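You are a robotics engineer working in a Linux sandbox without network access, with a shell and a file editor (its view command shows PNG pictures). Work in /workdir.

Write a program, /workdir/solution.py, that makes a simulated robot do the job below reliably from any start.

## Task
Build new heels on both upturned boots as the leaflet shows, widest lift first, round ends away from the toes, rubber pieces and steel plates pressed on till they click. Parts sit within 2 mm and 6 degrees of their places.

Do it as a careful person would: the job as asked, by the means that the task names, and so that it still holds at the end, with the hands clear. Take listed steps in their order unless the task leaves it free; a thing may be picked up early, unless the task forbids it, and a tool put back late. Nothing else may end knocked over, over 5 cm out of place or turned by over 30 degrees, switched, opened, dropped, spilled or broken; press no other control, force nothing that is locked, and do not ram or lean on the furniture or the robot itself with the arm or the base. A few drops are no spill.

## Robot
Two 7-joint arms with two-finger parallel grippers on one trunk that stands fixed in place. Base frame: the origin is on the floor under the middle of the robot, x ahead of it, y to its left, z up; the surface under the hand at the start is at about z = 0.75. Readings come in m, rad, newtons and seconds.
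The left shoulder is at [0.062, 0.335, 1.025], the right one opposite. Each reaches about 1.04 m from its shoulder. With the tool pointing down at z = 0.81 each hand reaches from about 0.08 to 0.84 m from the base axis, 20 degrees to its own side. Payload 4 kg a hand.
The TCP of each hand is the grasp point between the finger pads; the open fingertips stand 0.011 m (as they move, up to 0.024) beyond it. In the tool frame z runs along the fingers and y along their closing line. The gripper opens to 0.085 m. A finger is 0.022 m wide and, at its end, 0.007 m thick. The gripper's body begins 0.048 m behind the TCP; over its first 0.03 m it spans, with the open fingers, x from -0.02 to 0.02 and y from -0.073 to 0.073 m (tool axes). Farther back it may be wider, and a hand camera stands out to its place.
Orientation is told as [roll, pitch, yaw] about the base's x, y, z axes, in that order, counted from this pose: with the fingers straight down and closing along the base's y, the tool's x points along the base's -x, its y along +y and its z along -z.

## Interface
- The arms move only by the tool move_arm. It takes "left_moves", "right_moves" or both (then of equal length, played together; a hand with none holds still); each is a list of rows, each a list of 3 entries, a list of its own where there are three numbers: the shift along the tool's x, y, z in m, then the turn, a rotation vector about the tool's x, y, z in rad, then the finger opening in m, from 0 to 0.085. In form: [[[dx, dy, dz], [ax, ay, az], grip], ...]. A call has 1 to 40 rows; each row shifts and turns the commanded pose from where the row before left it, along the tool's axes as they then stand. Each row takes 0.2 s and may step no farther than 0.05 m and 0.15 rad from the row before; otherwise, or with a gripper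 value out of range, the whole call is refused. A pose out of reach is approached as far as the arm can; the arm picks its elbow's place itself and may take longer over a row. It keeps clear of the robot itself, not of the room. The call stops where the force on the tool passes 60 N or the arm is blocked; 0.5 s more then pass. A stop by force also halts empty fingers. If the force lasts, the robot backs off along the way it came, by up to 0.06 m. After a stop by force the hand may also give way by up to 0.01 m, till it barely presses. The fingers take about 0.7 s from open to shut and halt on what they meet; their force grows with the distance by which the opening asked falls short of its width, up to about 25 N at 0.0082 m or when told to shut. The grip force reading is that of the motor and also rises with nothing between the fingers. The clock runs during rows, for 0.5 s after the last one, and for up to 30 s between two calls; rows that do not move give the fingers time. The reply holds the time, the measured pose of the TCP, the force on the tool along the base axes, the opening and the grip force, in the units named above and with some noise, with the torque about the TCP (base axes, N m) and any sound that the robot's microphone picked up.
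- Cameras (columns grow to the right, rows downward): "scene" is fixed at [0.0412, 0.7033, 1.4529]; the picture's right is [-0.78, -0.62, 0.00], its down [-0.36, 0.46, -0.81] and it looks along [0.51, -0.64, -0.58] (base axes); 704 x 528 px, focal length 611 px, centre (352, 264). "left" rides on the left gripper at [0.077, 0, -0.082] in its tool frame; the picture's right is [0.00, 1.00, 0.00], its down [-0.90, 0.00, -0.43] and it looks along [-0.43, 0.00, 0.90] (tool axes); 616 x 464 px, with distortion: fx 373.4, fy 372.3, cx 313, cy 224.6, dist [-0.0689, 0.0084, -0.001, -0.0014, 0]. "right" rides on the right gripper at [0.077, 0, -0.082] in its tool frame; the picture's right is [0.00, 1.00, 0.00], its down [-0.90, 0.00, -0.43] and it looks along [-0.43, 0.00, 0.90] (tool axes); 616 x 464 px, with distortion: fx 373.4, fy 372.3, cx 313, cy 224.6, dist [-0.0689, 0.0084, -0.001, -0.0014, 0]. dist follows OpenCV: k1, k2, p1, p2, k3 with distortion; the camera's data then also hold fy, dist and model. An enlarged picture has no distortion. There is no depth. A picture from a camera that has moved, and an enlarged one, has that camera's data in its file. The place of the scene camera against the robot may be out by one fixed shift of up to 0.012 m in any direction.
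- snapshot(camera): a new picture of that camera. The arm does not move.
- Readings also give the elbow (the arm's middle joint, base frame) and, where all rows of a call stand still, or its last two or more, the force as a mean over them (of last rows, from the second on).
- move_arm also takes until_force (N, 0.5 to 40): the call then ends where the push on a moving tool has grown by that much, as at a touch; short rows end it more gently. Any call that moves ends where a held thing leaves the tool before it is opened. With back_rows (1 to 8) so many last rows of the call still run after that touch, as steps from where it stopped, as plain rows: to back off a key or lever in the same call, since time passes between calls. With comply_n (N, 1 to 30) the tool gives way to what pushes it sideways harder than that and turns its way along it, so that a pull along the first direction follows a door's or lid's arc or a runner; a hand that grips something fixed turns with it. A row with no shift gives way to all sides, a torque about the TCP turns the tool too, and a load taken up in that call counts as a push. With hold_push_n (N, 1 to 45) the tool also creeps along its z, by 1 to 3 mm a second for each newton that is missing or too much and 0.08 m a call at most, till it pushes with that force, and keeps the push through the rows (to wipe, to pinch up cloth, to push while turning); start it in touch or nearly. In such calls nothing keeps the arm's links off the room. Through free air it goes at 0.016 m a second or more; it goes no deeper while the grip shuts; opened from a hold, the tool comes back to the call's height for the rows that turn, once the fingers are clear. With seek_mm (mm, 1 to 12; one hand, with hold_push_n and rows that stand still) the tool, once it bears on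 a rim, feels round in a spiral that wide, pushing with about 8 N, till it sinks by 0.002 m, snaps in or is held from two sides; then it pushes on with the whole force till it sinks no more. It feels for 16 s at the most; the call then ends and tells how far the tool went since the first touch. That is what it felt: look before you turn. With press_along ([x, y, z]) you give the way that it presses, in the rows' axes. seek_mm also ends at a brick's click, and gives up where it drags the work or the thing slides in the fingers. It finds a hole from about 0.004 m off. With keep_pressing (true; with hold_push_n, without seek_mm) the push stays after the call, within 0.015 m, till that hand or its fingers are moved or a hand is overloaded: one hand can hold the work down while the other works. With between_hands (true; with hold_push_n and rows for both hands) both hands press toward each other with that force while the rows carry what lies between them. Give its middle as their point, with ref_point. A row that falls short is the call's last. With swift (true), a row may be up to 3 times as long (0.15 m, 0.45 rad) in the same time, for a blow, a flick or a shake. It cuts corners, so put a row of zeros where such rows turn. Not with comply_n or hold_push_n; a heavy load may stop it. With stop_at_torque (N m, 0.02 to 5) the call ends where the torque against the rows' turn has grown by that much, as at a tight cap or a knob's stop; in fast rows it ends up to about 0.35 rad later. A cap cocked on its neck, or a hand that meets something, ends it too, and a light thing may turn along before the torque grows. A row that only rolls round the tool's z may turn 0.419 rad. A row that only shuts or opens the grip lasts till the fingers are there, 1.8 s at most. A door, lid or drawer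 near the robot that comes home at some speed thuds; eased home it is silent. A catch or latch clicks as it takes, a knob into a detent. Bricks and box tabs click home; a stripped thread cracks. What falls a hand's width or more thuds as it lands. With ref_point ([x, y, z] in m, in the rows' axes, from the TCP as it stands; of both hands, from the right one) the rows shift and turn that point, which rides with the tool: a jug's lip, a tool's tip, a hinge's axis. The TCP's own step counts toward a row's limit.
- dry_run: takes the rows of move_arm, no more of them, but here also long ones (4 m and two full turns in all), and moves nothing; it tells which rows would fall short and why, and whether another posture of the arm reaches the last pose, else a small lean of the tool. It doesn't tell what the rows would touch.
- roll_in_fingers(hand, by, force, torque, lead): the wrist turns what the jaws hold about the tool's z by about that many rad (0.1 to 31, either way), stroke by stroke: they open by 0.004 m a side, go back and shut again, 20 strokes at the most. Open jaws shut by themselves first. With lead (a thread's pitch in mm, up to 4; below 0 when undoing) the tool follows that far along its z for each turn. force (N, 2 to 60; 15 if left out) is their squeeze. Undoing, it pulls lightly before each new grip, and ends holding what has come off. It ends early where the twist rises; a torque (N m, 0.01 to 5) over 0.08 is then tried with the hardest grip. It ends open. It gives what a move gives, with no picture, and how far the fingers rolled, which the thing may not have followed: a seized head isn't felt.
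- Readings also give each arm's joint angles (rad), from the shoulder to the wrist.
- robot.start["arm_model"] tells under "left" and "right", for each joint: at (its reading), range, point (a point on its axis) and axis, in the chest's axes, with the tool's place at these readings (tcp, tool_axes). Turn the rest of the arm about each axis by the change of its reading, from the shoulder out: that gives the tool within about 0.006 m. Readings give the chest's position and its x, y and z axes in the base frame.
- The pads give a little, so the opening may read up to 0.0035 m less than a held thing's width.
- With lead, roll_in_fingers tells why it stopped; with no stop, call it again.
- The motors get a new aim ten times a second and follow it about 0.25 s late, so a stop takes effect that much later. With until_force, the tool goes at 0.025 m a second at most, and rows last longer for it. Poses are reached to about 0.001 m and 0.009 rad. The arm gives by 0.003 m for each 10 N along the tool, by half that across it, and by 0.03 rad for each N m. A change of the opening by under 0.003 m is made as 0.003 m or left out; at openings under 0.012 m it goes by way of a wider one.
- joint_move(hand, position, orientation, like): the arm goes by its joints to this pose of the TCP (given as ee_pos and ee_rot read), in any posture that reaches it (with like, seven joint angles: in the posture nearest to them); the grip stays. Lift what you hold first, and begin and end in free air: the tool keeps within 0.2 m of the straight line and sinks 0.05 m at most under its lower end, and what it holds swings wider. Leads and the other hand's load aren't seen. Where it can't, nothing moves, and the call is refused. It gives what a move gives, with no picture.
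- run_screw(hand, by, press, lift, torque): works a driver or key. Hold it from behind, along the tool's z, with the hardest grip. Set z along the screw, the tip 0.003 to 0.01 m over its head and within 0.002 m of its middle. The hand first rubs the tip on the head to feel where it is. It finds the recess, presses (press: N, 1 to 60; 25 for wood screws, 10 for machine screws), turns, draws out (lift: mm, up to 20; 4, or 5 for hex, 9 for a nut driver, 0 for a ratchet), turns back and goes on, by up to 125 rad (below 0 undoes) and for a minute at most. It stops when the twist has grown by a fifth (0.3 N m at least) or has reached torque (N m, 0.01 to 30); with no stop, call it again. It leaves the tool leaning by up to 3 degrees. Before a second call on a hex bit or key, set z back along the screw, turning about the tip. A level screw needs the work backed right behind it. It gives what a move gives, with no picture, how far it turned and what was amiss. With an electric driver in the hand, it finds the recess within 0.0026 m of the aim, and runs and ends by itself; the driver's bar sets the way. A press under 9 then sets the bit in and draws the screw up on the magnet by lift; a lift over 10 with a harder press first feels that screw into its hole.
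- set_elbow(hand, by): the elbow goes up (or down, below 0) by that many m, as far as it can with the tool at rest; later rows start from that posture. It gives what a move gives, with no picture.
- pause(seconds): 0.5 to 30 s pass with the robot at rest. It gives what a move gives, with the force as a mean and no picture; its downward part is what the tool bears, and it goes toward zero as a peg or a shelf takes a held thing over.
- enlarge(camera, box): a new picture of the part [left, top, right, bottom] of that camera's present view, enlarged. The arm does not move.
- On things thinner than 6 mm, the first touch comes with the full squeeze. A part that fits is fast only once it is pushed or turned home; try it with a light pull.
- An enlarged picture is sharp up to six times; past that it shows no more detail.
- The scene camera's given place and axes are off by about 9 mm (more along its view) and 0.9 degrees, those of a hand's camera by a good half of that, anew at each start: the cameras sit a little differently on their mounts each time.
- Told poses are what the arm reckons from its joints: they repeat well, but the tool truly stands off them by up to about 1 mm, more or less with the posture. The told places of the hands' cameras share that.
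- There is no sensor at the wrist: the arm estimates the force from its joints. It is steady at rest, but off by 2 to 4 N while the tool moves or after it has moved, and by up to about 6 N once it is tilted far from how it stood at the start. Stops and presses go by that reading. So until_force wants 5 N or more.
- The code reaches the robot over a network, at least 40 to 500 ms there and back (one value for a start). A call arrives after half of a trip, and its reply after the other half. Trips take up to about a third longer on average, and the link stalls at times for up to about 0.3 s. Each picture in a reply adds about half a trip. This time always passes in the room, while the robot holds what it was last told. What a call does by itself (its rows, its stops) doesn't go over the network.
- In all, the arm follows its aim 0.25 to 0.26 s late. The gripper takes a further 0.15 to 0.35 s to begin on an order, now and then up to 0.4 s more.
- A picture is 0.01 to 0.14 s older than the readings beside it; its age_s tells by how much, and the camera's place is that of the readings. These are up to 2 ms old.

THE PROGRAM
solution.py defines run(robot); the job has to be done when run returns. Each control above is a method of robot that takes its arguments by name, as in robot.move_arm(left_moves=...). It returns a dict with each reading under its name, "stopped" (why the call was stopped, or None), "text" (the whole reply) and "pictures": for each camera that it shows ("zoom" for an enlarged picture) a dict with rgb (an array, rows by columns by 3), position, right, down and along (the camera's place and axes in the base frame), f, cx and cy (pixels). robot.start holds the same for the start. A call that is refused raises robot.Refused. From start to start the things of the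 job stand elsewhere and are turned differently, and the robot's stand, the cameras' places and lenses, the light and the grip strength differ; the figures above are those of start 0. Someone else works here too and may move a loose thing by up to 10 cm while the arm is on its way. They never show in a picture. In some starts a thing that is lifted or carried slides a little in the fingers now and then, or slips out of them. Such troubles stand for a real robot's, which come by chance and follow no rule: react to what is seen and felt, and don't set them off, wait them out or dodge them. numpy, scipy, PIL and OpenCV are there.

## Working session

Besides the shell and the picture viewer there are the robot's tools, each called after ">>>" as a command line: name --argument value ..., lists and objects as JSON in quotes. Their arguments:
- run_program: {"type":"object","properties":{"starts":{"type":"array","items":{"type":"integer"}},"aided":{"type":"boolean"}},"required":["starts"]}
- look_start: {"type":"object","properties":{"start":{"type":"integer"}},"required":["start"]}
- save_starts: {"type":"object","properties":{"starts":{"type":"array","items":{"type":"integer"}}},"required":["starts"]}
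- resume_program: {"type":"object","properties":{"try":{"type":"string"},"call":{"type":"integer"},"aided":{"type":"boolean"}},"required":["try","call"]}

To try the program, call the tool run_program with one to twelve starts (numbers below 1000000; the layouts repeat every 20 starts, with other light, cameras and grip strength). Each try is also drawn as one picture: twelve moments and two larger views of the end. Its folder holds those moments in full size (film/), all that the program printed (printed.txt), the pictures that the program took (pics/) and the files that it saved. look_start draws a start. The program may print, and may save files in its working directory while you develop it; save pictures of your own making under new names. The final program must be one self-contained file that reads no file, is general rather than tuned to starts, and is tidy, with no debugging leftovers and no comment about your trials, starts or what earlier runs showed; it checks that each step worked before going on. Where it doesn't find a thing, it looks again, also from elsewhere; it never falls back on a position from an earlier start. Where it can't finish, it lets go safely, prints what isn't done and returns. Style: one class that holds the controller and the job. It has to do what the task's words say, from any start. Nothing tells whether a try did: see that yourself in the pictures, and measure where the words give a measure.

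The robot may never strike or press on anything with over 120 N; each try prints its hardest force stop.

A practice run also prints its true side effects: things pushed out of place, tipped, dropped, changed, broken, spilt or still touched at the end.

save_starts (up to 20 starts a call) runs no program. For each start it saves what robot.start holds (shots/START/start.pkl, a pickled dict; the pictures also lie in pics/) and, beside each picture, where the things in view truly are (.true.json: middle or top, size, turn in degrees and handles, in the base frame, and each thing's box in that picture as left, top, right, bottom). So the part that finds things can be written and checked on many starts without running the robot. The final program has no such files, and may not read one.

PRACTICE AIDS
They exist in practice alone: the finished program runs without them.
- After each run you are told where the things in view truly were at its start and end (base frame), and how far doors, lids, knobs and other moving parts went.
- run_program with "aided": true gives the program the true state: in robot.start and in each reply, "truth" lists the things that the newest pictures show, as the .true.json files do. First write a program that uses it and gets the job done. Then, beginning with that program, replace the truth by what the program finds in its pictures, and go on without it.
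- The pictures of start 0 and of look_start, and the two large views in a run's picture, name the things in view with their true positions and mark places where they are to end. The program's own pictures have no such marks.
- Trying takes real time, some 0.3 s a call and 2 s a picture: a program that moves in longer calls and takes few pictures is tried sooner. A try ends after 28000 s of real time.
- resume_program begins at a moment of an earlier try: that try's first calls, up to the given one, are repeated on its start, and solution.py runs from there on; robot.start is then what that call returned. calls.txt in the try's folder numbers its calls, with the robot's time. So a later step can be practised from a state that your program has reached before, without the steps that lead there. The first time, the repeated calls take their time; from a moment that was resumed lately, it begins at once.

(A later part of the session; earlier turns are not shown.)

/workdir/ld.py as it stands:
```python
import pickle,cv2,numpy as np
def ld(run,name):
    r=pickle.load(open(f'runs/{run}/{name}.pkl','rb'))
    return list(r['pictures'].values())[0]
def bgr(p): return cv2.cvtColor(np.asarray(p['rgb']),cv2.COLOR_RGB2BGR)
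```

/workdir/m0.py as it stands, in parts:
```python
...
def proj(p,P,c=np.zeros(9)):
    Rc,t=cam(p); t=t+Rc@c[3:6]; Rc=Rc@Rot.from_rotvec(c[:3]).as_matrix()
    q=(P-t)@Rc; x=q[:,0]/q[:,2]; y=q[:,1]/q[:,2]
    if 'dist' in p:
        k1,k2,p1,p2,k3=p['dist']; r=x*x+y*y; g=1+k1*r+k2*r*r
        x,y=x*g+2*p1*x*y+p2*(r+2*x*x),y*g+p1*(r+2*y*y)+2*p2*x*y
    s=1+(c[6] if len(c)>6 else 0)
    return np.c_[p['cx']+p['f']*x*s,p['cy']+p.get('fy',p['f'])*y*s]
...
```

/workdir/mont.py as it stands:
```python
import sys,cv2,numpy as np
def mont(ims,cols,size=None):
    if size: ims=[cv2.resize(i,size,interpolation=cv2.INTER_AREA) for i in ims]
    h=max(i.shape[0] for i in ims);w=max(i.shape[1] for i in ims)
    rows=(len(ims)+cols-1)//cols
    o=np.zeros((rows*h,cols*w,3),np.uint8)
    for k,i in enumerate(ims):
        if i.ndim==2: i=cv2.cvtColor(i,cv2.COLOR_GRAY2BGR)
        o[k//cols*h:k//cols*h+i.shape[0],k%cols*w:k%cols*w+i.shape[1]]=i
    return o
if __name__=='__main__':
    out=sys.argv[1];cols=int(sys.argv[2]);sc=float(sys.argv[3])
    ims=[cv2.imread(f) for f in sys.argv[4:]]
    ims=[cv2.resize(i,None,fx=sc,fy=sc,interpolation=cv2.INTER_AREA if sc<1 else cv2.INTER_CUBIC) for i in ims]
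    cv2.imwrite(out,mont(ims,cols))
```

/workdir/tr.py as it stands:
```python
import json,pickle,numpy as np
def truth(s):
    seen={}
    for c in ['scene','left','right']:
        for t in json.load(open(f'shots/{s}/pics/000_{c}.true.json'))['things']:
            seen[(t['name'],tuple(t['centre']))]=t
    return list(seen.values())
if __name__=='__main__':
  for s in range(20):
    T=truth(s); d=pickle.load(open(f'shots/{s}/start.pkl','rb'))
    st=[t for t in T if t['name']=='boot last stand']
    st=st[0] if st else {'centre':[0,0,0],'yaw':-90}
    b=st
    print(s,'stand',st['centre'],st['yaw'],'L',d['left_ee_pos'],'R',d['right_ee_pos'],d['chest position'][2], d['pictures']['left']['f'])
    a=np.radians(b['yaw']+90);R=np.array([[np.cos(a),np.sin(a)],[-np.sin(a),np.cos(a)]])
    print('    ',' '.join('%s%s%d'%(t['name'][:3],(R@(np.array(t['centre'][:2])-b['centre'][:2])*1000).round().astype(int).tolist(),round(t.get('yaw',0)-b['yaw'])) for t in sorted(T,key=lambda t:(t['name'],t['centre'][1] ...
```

```bash
cd /workdir; head -105 runs/006_start0/printed.txt | cut -c1-150 | sed 's/0.0852 0.[01] None//' | awk 'NR<60{ $(NF)="";$(NF-1)="";$(NF-2)="" } {print}' | tr -d ',[]'; python3 -c "
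from ld import *
from mont import mont
R='006_start0'
cv2.imwrite('v/a.jpg',mont([bgr(ld(R,n)) for n in ['fing56','pl0','pl1','pl1s','pl2','pl3','pl4s','und','undz']],3,(616,464)))
"
```

```text
go left 0.45 0.25 0.9  err mm  0.2 -0.1 0.1 0. 0.003 0.  F -0.6 -0.9 1.5 w   
y 0.4501 0.2495 0.9005 0.0 0.0 0.0 0.183 0.389 -0.021 1.888 0.01 0.864 2.932   
y 0.4502 0.2495 0.9005 0.0 0.0 0.0 0.183 0.389 -0.021 1.888 0.01 0.864 2.932   
y 0.4502 0.2495 0.9004 0.0 0.0 0.0 0.183 0.389 -0.021 1.888 0.01 0.864 2.932   
y 0.4502 0.2495 0.9004 0.0 0.0 0.0 0.183 0.389 -0.021 1.888 0.01 0.864 2.932   
y 0.4497 0.2509 0.9004 0.0 0.0 0.0 0.182 0.387 -0.021 1.89 0.01 0.862 2.934   
y 0.4502 0.2514 0.9004 0.0 0.0 0.0 0.18 0.389 -0.021 1.888 0.01 0.864 2.936   
y 0.4502 0.2513 0.9003 0.0 0.0 0.0 0.18 0.389 -0.021 1.888 0.01 0.864 2.936   
y 0.4503 0.2513 0.9003 0.0 0.0 0.0 0.18 0.389 -0.021 1.888 0.01 0.864 2.936   
y 0.4502 0.2513 0.9003 0.0 0.0 0.0 0.18 0.389 -0.021 1.888 0.01 0.864 2.936   
y 0.4502 0.2513 0.9003 0.0 0.0 0.0 0.18 0.389 -0.021 1.888 0.01 0.864 2.936   
y 0.4502 0.2513 0.9003 0.0 0.0 0.0 0.18 0.389 -0.021 1.888 0.01 0.864 2.936   
y 0.4498 0.2522 0.9008 0.0 0.0 0.0 0.178 0.387 -0.021 1.89 0.01 0.864 2.937   
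y 0.4498 0.2522 0.9007 0.0 0.0 0.0 0.178 0.387 -0.021 1.89 0.01 0.864 2.937   
y 0.4498 0.2522 0.9007 0.0 0.0 0.0 0.178 0.387 -0.021 1.89 0.01 0.864 2.937   
y 0.4505 0.2527 0.9004 0.0 0.0 0.0 0.176 0.389 -0.021 1.888 0.01 0.864 2.939   
y 0.4505 0.2526 0.9004 0.0 0.0 0.0 0.176 0.389 -0.021 1.888 0.01 0.864 2.939   
y 0.4505 0.2526 0.9005 0.0 0.0 0.0 0.176 0.389 -0.021 1.888 0.01 0.864 2.939   
y 0.4497 0.2536 0.9004 0.0 0.0 0.0 0.175 0.387 -0.021 1.892 0.01 0.864 2.941   
y 0.4498 0.2535 0.9005 0.0 0.0 0.0 0.175 0.387 -0.021 1.892 0.01 0.864 2.941   
y 0.4498 0.2535 0.9004 0.0 0.0 0.0 0.175 0.387 -0.021 1.892 0.01 0.864 2.941   
y 0.4498 0.2535 0.9005 0.0 0.0 0.0 0.175 0.387 -0.021 1.892 0.01 0.864 2.941   
y 0.4498 0.2535 0.9005 0.0 0.0 0.0 0.175 0.387 -0.021 1.892 0.01 0.864 2.941   
y 0.4508 0.2542 0.9004 0.0 0.0 0.0 0.173 0.389 -0.021 1.888 0.01 0.864 2.943   
y 0.4503 0.2547 0.9003 0.0 0.0 0.0 0.171 0.387 -0.021 1.892 0.01 0.862 2.944   
-y 0.4503 0.2544 0.9001 0.0 0.0 0.0 0.171 0.387 -0.021 1.89 0.01 0.862 2.944   
-y 0.4503 0.2544 0.9002 0.0 0.0 0.0 0.171 0.387 -0.021 1.89 0.01 0.862 2.944 -0.1 -2.0 1.0   
-y 0.4503 0.2544 0.9002 0.0 0.0 0.0 0.171 0.387 -0.021 1.89 0.01 0.862 2.944   
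-y 0.4503 0.2544 0.9002 0.0 0.0 0.0 0.171 0.387 -0.021 1.89 0.01 0.862 2.944   
-y 0.4503 0.2538 0.9002 0.0 0.0 -0.002 0.173 0.387 -0.023 1.89 0.01 0.864 2.943 -0.4 -2.3 0.7   
-y 0.4503 0.2538 0.9002 0.0 0.0 0.0 0.173 0.387 -0.023 1.89 0.01 0.862 2.943   
-y 0.4503 0.254 0.9005 0.0 0.0 0.0 0.173 0.387 -0.023 1.89 0.01 0.862 2.943   
-y 0.4504 0.2524 0.9007 0.0 0.0 -0.002 0.176 0.387 -0.023 1.89 0.012 0.864 2.937   
-y 0.4504 0.2525 0.9007 0.0 0.0 0.0 0.175 0.389 -0.023 1.89 0.012 0.864 2.937   
-y 0.4504 0.2524 0.9007 0.0 0.0 0.0 0.175 0.389 -0.023 1.89 0.012 0.864 2.937   
z 0.4504 0.2524 0.9007 0.0 0.0 0.0 0.175 0.389 -0.023 1.89 0.012 0.864 2.937   
z 0.4504 0.2525 0.9007 0.0 0.0 0.0 0.175 0.389 -0.023 1.89 0.012 0.864 2.937 -0.9 -0.5 0.6   
z 0.4504 0.2525 0.9007 0.0 0.0 0.0 0.175 0.389 -0.023 1.89 0.012 0.864 2.937   
z 0.4501 0.2526 0.8994 0.0 0.0 0.0 0.175 0.391 -0.023 1.892 0.012 0.86 2.937   
z 0.4502 0.2525 0.8995 0.0 0.0 0.0 0.175 0.389 -0.023 1.892 0.012 0.86 2.937   
z 0.4502 0.2525 0.8995 0.0 0.0 0.0 0.175 0.389 -0.023 1.892 0.012 0.86 2.937   
z 0.4502 0.2525 0.8995 0.0 0.0 0.0 0.175 0.389 -0.023 1.892 0.012 0.86 2.937   
z 0.4503 0.2524 0.8986 0.0 0.0 0.0 0.175 0.391 -0.023 1.894 0.012 0.857 2.937   
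z 0.4502 0.2524 0.8986 0.0 0.0 0.0 0.175 0.391 -0.024 1.894 0.012 0.857 2.937   
z 0.4502 0.2525 0.8986 0.0 0.0 0.0 0.175 0.391 -0.024 1.894 0.012 0.857 2.937   
z 0.4502 0.2524 0.8986 0.0 0.0 0.0 0.175 0.391 -0.024 1.894 0.012 0.857 2.937   
z 0.4502 0.2524 0.8986 0.0 0.0 0.0 0.175 0.391 -0.023 1.894 0.012 0.857 2.937 0.4 0.1 2.0   
rz 0.4502 0.2524 0.8986 0.0 0.0 0.0 0.175 0.391 -0.024 1.894 0.012 0.857 2.937   
rz 0.4502 0.2525 0.8986 0.0 0.0 0.0 0.175 0.391 -0.024 1.894 0.012 0.857 2.937   
rz 0.4502 0.2524 0.8986 0.0 0.0 0.009 0.176 0.391 -0.021 1.894 0.01 0.857 2.93   
rz 0.4502 0.2524 0.8987 0.0 0.0 0.009 0.176 0.391 -0.021 1.894 0.01 0.857 2.93   
rz 0.4502 0.2524 0.8987 0.0 0.0 0.009 0.176 0.391 -0.021 1.894 0.01 0.857 2.93   
rz 0.4502 0.2524 0.8987 0.0 0.0 0.009 0.176 0.391 -0.021 1.894 0.01 0.857 2.93   
rz 0.4502 0.2524 0.8987 0.0 0.0 0.009 0.176 0.391 -0.021 1.894 0.01 0.857 2.93   
rz 0.4502 0.2524 0.8987 0.0 0.0 0.017 0.178 0.391 -0.019 1.894 0.01 0.857 2.922   
rz 0.4502 0.2524 0.8987 0.0 0.0 0.017 0.178 0.391 -0.019 1.894 0.01 0.857 2.922   
rz 0.4502 0.2524 0.8987 0.0 0.0 0.017 0.178 0.391 -0.019 1.894 0.01 0.857 2.922   
rz 0.4502 0.2524 0.8987 0.0 0.0 0.017 0.178 0.391 -0.019 1.894 0.01 0.857 2.922   
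rz 0.4502 0.2524 0.8987 0.0 0.0 0.026 0.18 0.391 -0.017 1.894 0.009 0.857 2.915   
go left 0.33 0.08 0.9  err mm  0.1  0.8 -0.7  0.002 -0.002  0.002 F -0.1 0.5 0.3 w  t 59.1 
go left 0.33 0.08 0.79 err mm -0.6  0.2 -0.1  0.003 -0.    -0.007 F -1.0 0.9 2.2 w  t 60.8 
touch 0.3299 0.0797 0.7697 0.002 0.0 -0.007 0.686 0.621 -0.08 2.114 0.12 0.412 2.286 0.3 1.4 3.2 0.0852 0.1 stopped in row 13 (lef
time_s: 64.5
left_ee_pos: 0.3299 0.0797 0.7697
left_ee_rot: 0.002 0.0 -0.007
left_contact_force: 0.3 1.4 3.2
left_torque: -0.05 0.03 -0.01
left_width: 0.0852
left_grasp_force: 0.1
left 'stopped' 'text' 'time_s' 'chest position' 'chest axes' 'truth' 'pictures'
still 0.3295 0.0795 0.7697 0.0 -0.002 -0.005 0.689 0.621 -0.079 2.115 0.12 0.408 2.283 2.6 1.0 5.0 0.0852 0.3 None
+1 0.3291 0.0792 0.7696 0.0 0.0 -0.005 0.688 0.621 -0.08 2.115 0.12 0.408 2.283 2.1 1.0 6.0 
+1 0.3291 0.0792 0.7696 0.0 0.0 -0.005 0.688 0.621 -0.08 2.115 0.12 0.408 2.283 1.6 1.3 8.3 
+1 0.3291 0.0792 0.7696 0.0 0.0 -0.005 0.688 0.621 -0.08 2.115 0.12 0.408 2.283 1.2 1.6 10.6 0.0856 0.2 None
-1 0.3291 0.0792 0.7696 0.0 0.0 -0.005 0.688 0.621 -0.08 2.115 0.12 0.408 2.283 1.7 1.4 8.5 0.0856 0.4 None
-1 0.3291 0.0792 0.7696 0.0 0.0 -0.005 0.688 0.621 -0.082 2.115 0.12 0.41 2.283 1.9 0.9 6.2 
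-1 0.3291 0.0792 0.7696 0.0 0.0 -0.005 0.688 0.621 -0.082 2.115 0.12 0.41 2.283 2.0 0.9 6.2 0.0852 0.8 None
-1 0.3287 0.0794 0.7697 0.002 0.0 -0.005 0.688 0.621 -0.08 2.115 0.122 0.41 2.281 0.7 0.5 3.0 
-1 0.3286 0.0794 0.7708 0.002 0.0 -0.007 0.689 0.618 -0.08 2.115 0.122 0.414 2.281 -0.1 -0.1 2.1 
-1 0.3288 0.0796 0.7718 0.002 0.0 -0.007 0.689 0.616 -0.082 2.114 0.122 0.417 2.281 0.1 -0.2 1.8 
go left 0.33 0.08 0.9  err mm 0.2 0.3 0.5 -0.005  0.001  0.    F 0.4 -0.1 -0.3 w 0.0564 0.0 None t 76.7 
go left 0.33 0.08 0.79 err mm -0.3  0.7 -0.2 -0.003  0.001  0.    F 0.1 -0.7 0.5 w 0.0564 0.0 None t 78.4 
touch 0.33 0.0799 0.7788 -0.003 0.001 0.0 0.656 0.6 -0.115 2.11 0.143 0.438 2.26 -0.2 -0.5 3.3 0.0564 0.0 stopped in row 8 (left h
time_s: 81.1
left_ee_pos: 0.33 0.0799 0.7788
left_ee_rot: -0.003 0.001 0.0
left_contact_force: -0.2 -0.5 3.3
left_torque: 0.02 -0.05 0.06
left_width: 0.0564
left_grasp_force: 0.0
left_ 'stopped' 'text' 'time_s' 'chest position' 'chest axes' 'truth' 'pictures'
still 0.33 0.08 0.7788 -0.003 0.001 0.0 0.656 0.6 -0.115 2.11 0.143 0.436 2.26 -0.3 -0.4 2.9 0.0564 0.0 None
+1 0.33 0.0798 0.7787 -0.003 0.001 0.002 0.658 0.6 -0.113 2.11 0.143 0.436 2.258 -0.4 -0.4 5.0 0.0564 0.3 None
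+1 0.33 0.0798 0.7786 0.0 0.002 0.002 0.661 0.602 -0.112 2.108 0.145 0.44 2.255 -0.6 0.2 7.7 0.0564 0.6 None
+1 0.33 0.0797 0.7785 0.0 0.0 0.002 0.663 0.602 -0.11 2.108 0.147 0.44 2.255 -1.1 0.4 10.0 0.0568 1.1 None
-1 0.33 0.0797 0.7785 0.0 0.0 0.002 0.665 0.602 -0.11 2.108 0.147 0.44 2.253 -0.5 0.5 8.1 0.0568 0.9 None
-1 0.33 0.0798 0.7786 0.0 0.0 0.002 0.663 0.602 -0.11 2.108 0.147 0.44 2.253 -0.3 0.1 5.7 0.0564 1.0 None
-1 0.33 0.0797 0.7787 0.0 0.0 0.002 0.663 0.6 -0.11 2.108 0.147 0.44 2.253 0.1 -0.5 2.9 0.0564 0.4 None
-1 0.3301 0.0798 0.7794 0.0 0.0 0.002 0.661 0.599 -0.112 2.108 0.147 0.443 2.253 -1.1 -1.2 1.2 0.0564 0.1 None
-1 0.3299 0.0797 0.7808 0.0 0.0 0.002 0.661 0.595 -0.113 2.107 0.147 0.447 2.253 -0.8 -1.4 1.1 0.0564 0.0 None
-1 0.33 0.0796 0.7817 0.0 0.0 0.002 0.66 0.593 -0.113 2.107 0.147 0.45 2.253 0.3 -2.0 1.9 0.0564 0.1 None
go left 0.33 0.08 0.9  err mm -0.2  0.7  0.2 -0.002 -0.002  0.002 F 0.5 -1.2 1.1 w 0.0192 0.1 None t 92.2 
go left 0.33 0.08 0.79 err mm -0.4  0.3 -0.5  0.003  0.005 -0.005 F -0.5 0.5 2.7 w 0.0192 0.1 None t 93.9 
touch 0.3298 0.0801 0.7829 0.003 0.005 -0.005 0.648 0.593 -0.131 2.101 0.162 0.463 2.244 -0.2 -1.3 2.4 0.0192 0.0 stopped in row 6
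time_s: 96.2
```

View /workdir/v/a.jpg

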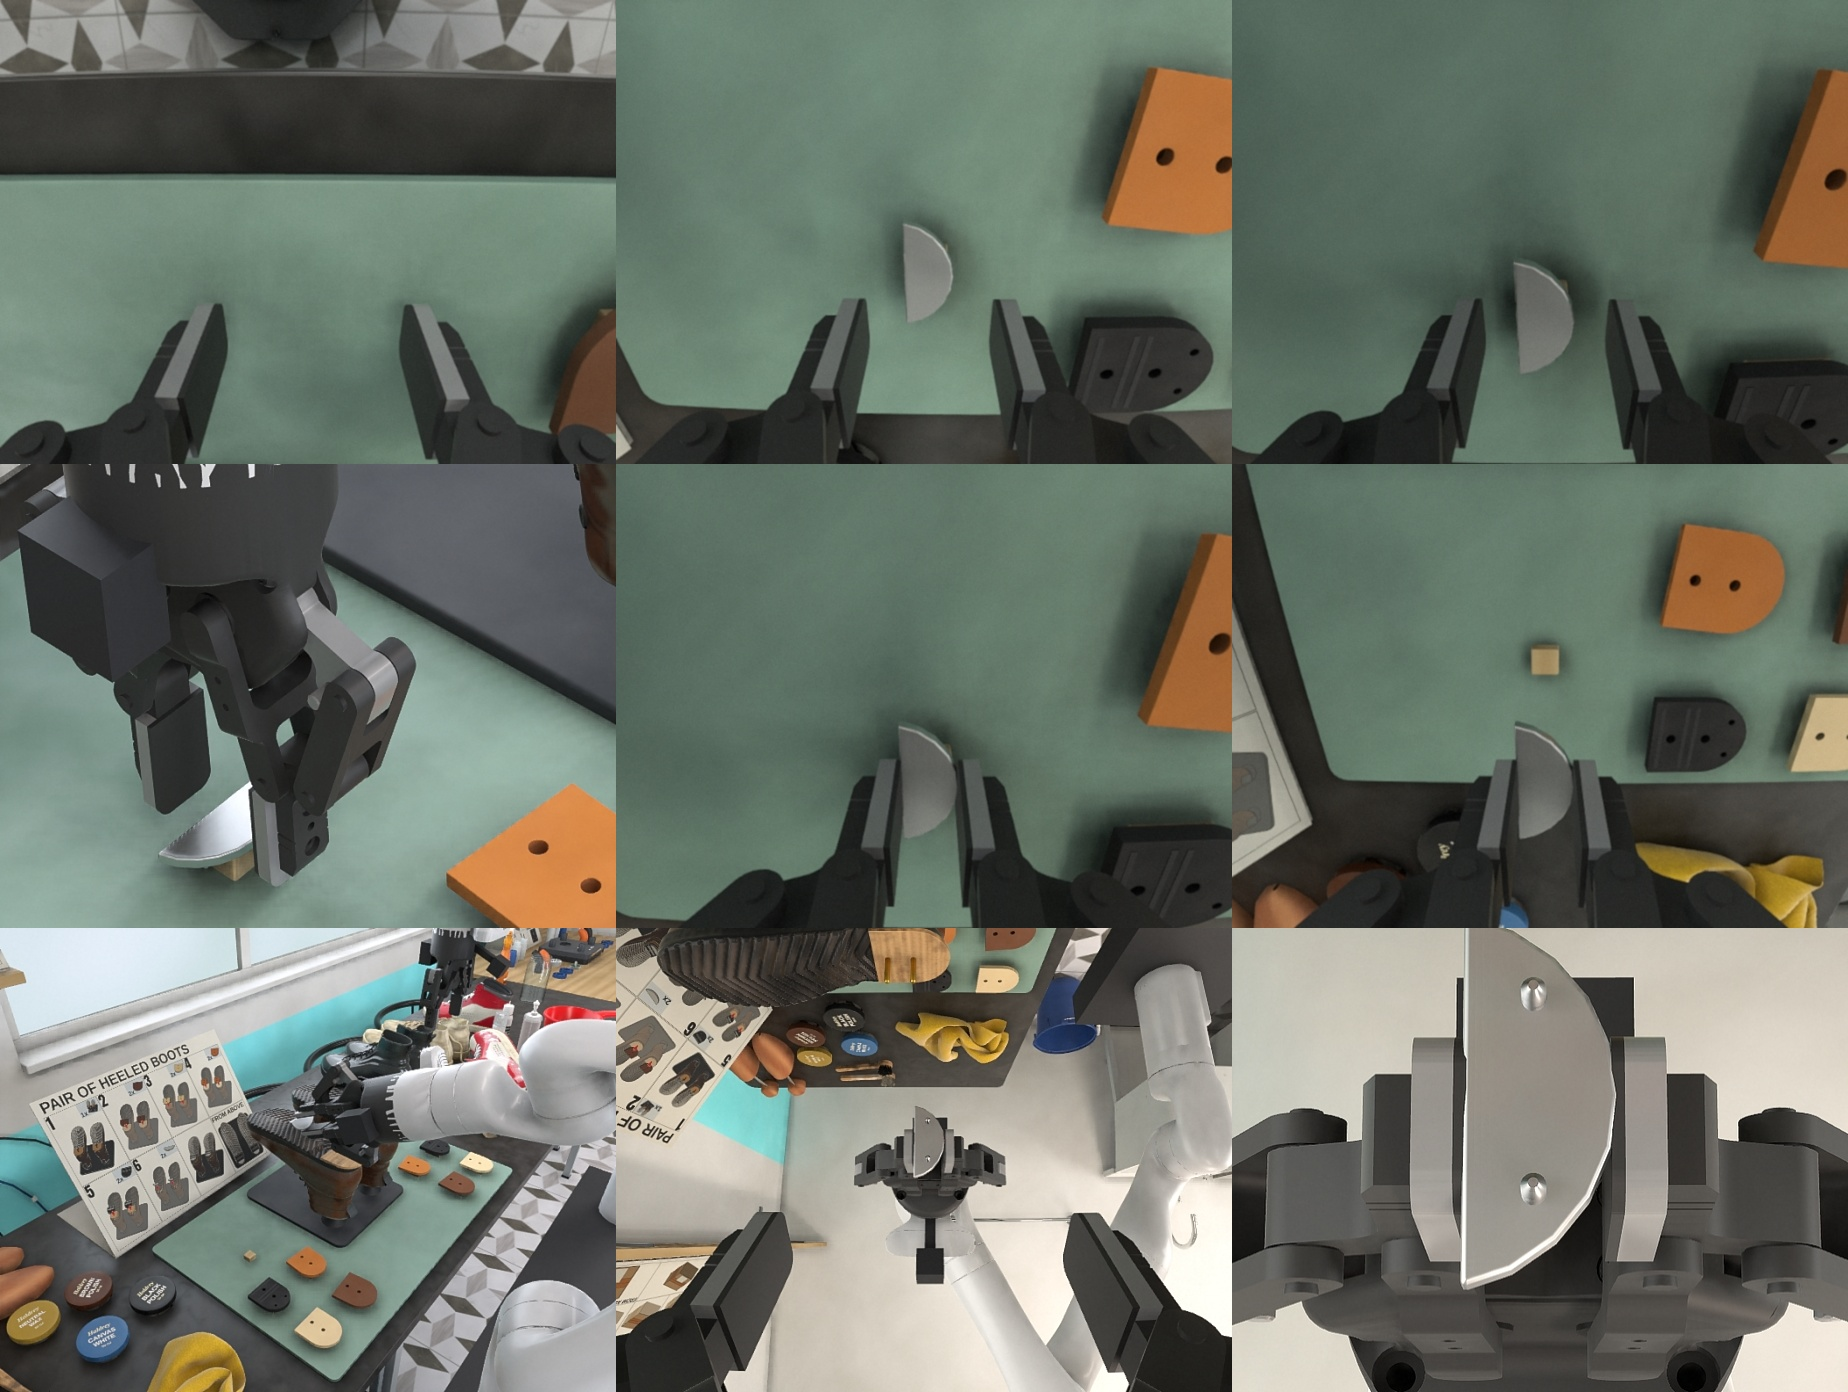

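```bash
cd /workdir; cat > m3.py <<'E'
exec(open('m0.py').read().split('obs=[]')[0])
from tr import truth
acc={}
for s in range(20):
    d=pickle.load(open(f'shots/{s}/start.pkl','rb')); T=truth(s)
    st=np.array([t for t in T if t['name']=='boot last stand'][0]['centre'])
    for h in('left','right'):
        p=d['pictures'][h]; im=p['rgb'].astype(float)
        a=im[:330].reshape(-1,3); m=a[(a[:,1]>1.08*a[:,0])&(a[:,1]>.97*a[:,2])&(a[:,1]>60)]; mat=np.median(m,0)
        acc.setdefault('matraw',[]).append(np.log(mat))
        things=[(t['name'][:4],np.array(t['centre'])+[-.012*(t['name'][0]!='s'),0,.003]) for t in T if t['name'][:4] in('wide','medi','narr','rubb')]
        things+=[('seat',np.array([st[0]-.105,st[1]+k*.0615,.9225])) for k in(1,-1)]
        for n,c in things:
            u=proj(p,c[None])[0].round().astype(int)
            if 20<u[0]<596 and 10<u[1]<280 and abs(c[1]-p['position'][1])<.16:
                acc.setdefault(n,[]).append(np.log(np.median(im[u[1]-6:u[1]+7,u[0]-6:u[0]+7].reshape(-1,3),0)/mat))
for n,v in acc.items():
    v=np.array(v); f=np.c_[v.mean(1),v[:,0]-v[:,1],v[:,2]-v[:,1]]
    print(n,len(v),'med',np.median(f,0).round(2),'min',f.min(0).round(2),'max',f.max(0).round(2))
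print(np.exp(np.median(acc['matraw'],0)))
E
python3 m3.py
```

```text
matraw 40 med [ 4.88 -0.17 -0.12] min [ 4.56 -0.3  -0.19] max [ 5.24 -0.09  0.02]
wide 36 med [-0.5   0.58 -0.2 ] min [-0.6   0.53 -0.22] max [-0.31  0.61 -0.16]
medi 36 med [ 0.37  0.28 -0.14] min [ 0.28  0.15 -0.17] max [0.57 0.31 0.1 ]
narr 40 med [-0.19  0.66 -0.56] min [-0.31  0.47 -0.59] max [ 0.01  0.72 -0.52]
rubb 39 med [-0.98  0.19  0.1 ] min [-1.22  0.11  0.08] max [-0.77  0.23  0.12]
seat 23 med [-0.05  0.41 -0.25] min [-0.2   0.38 -0.28] max [ 0.1   0.44 -0.21]
[122.49897959 143.49912892 130.49904214]
```

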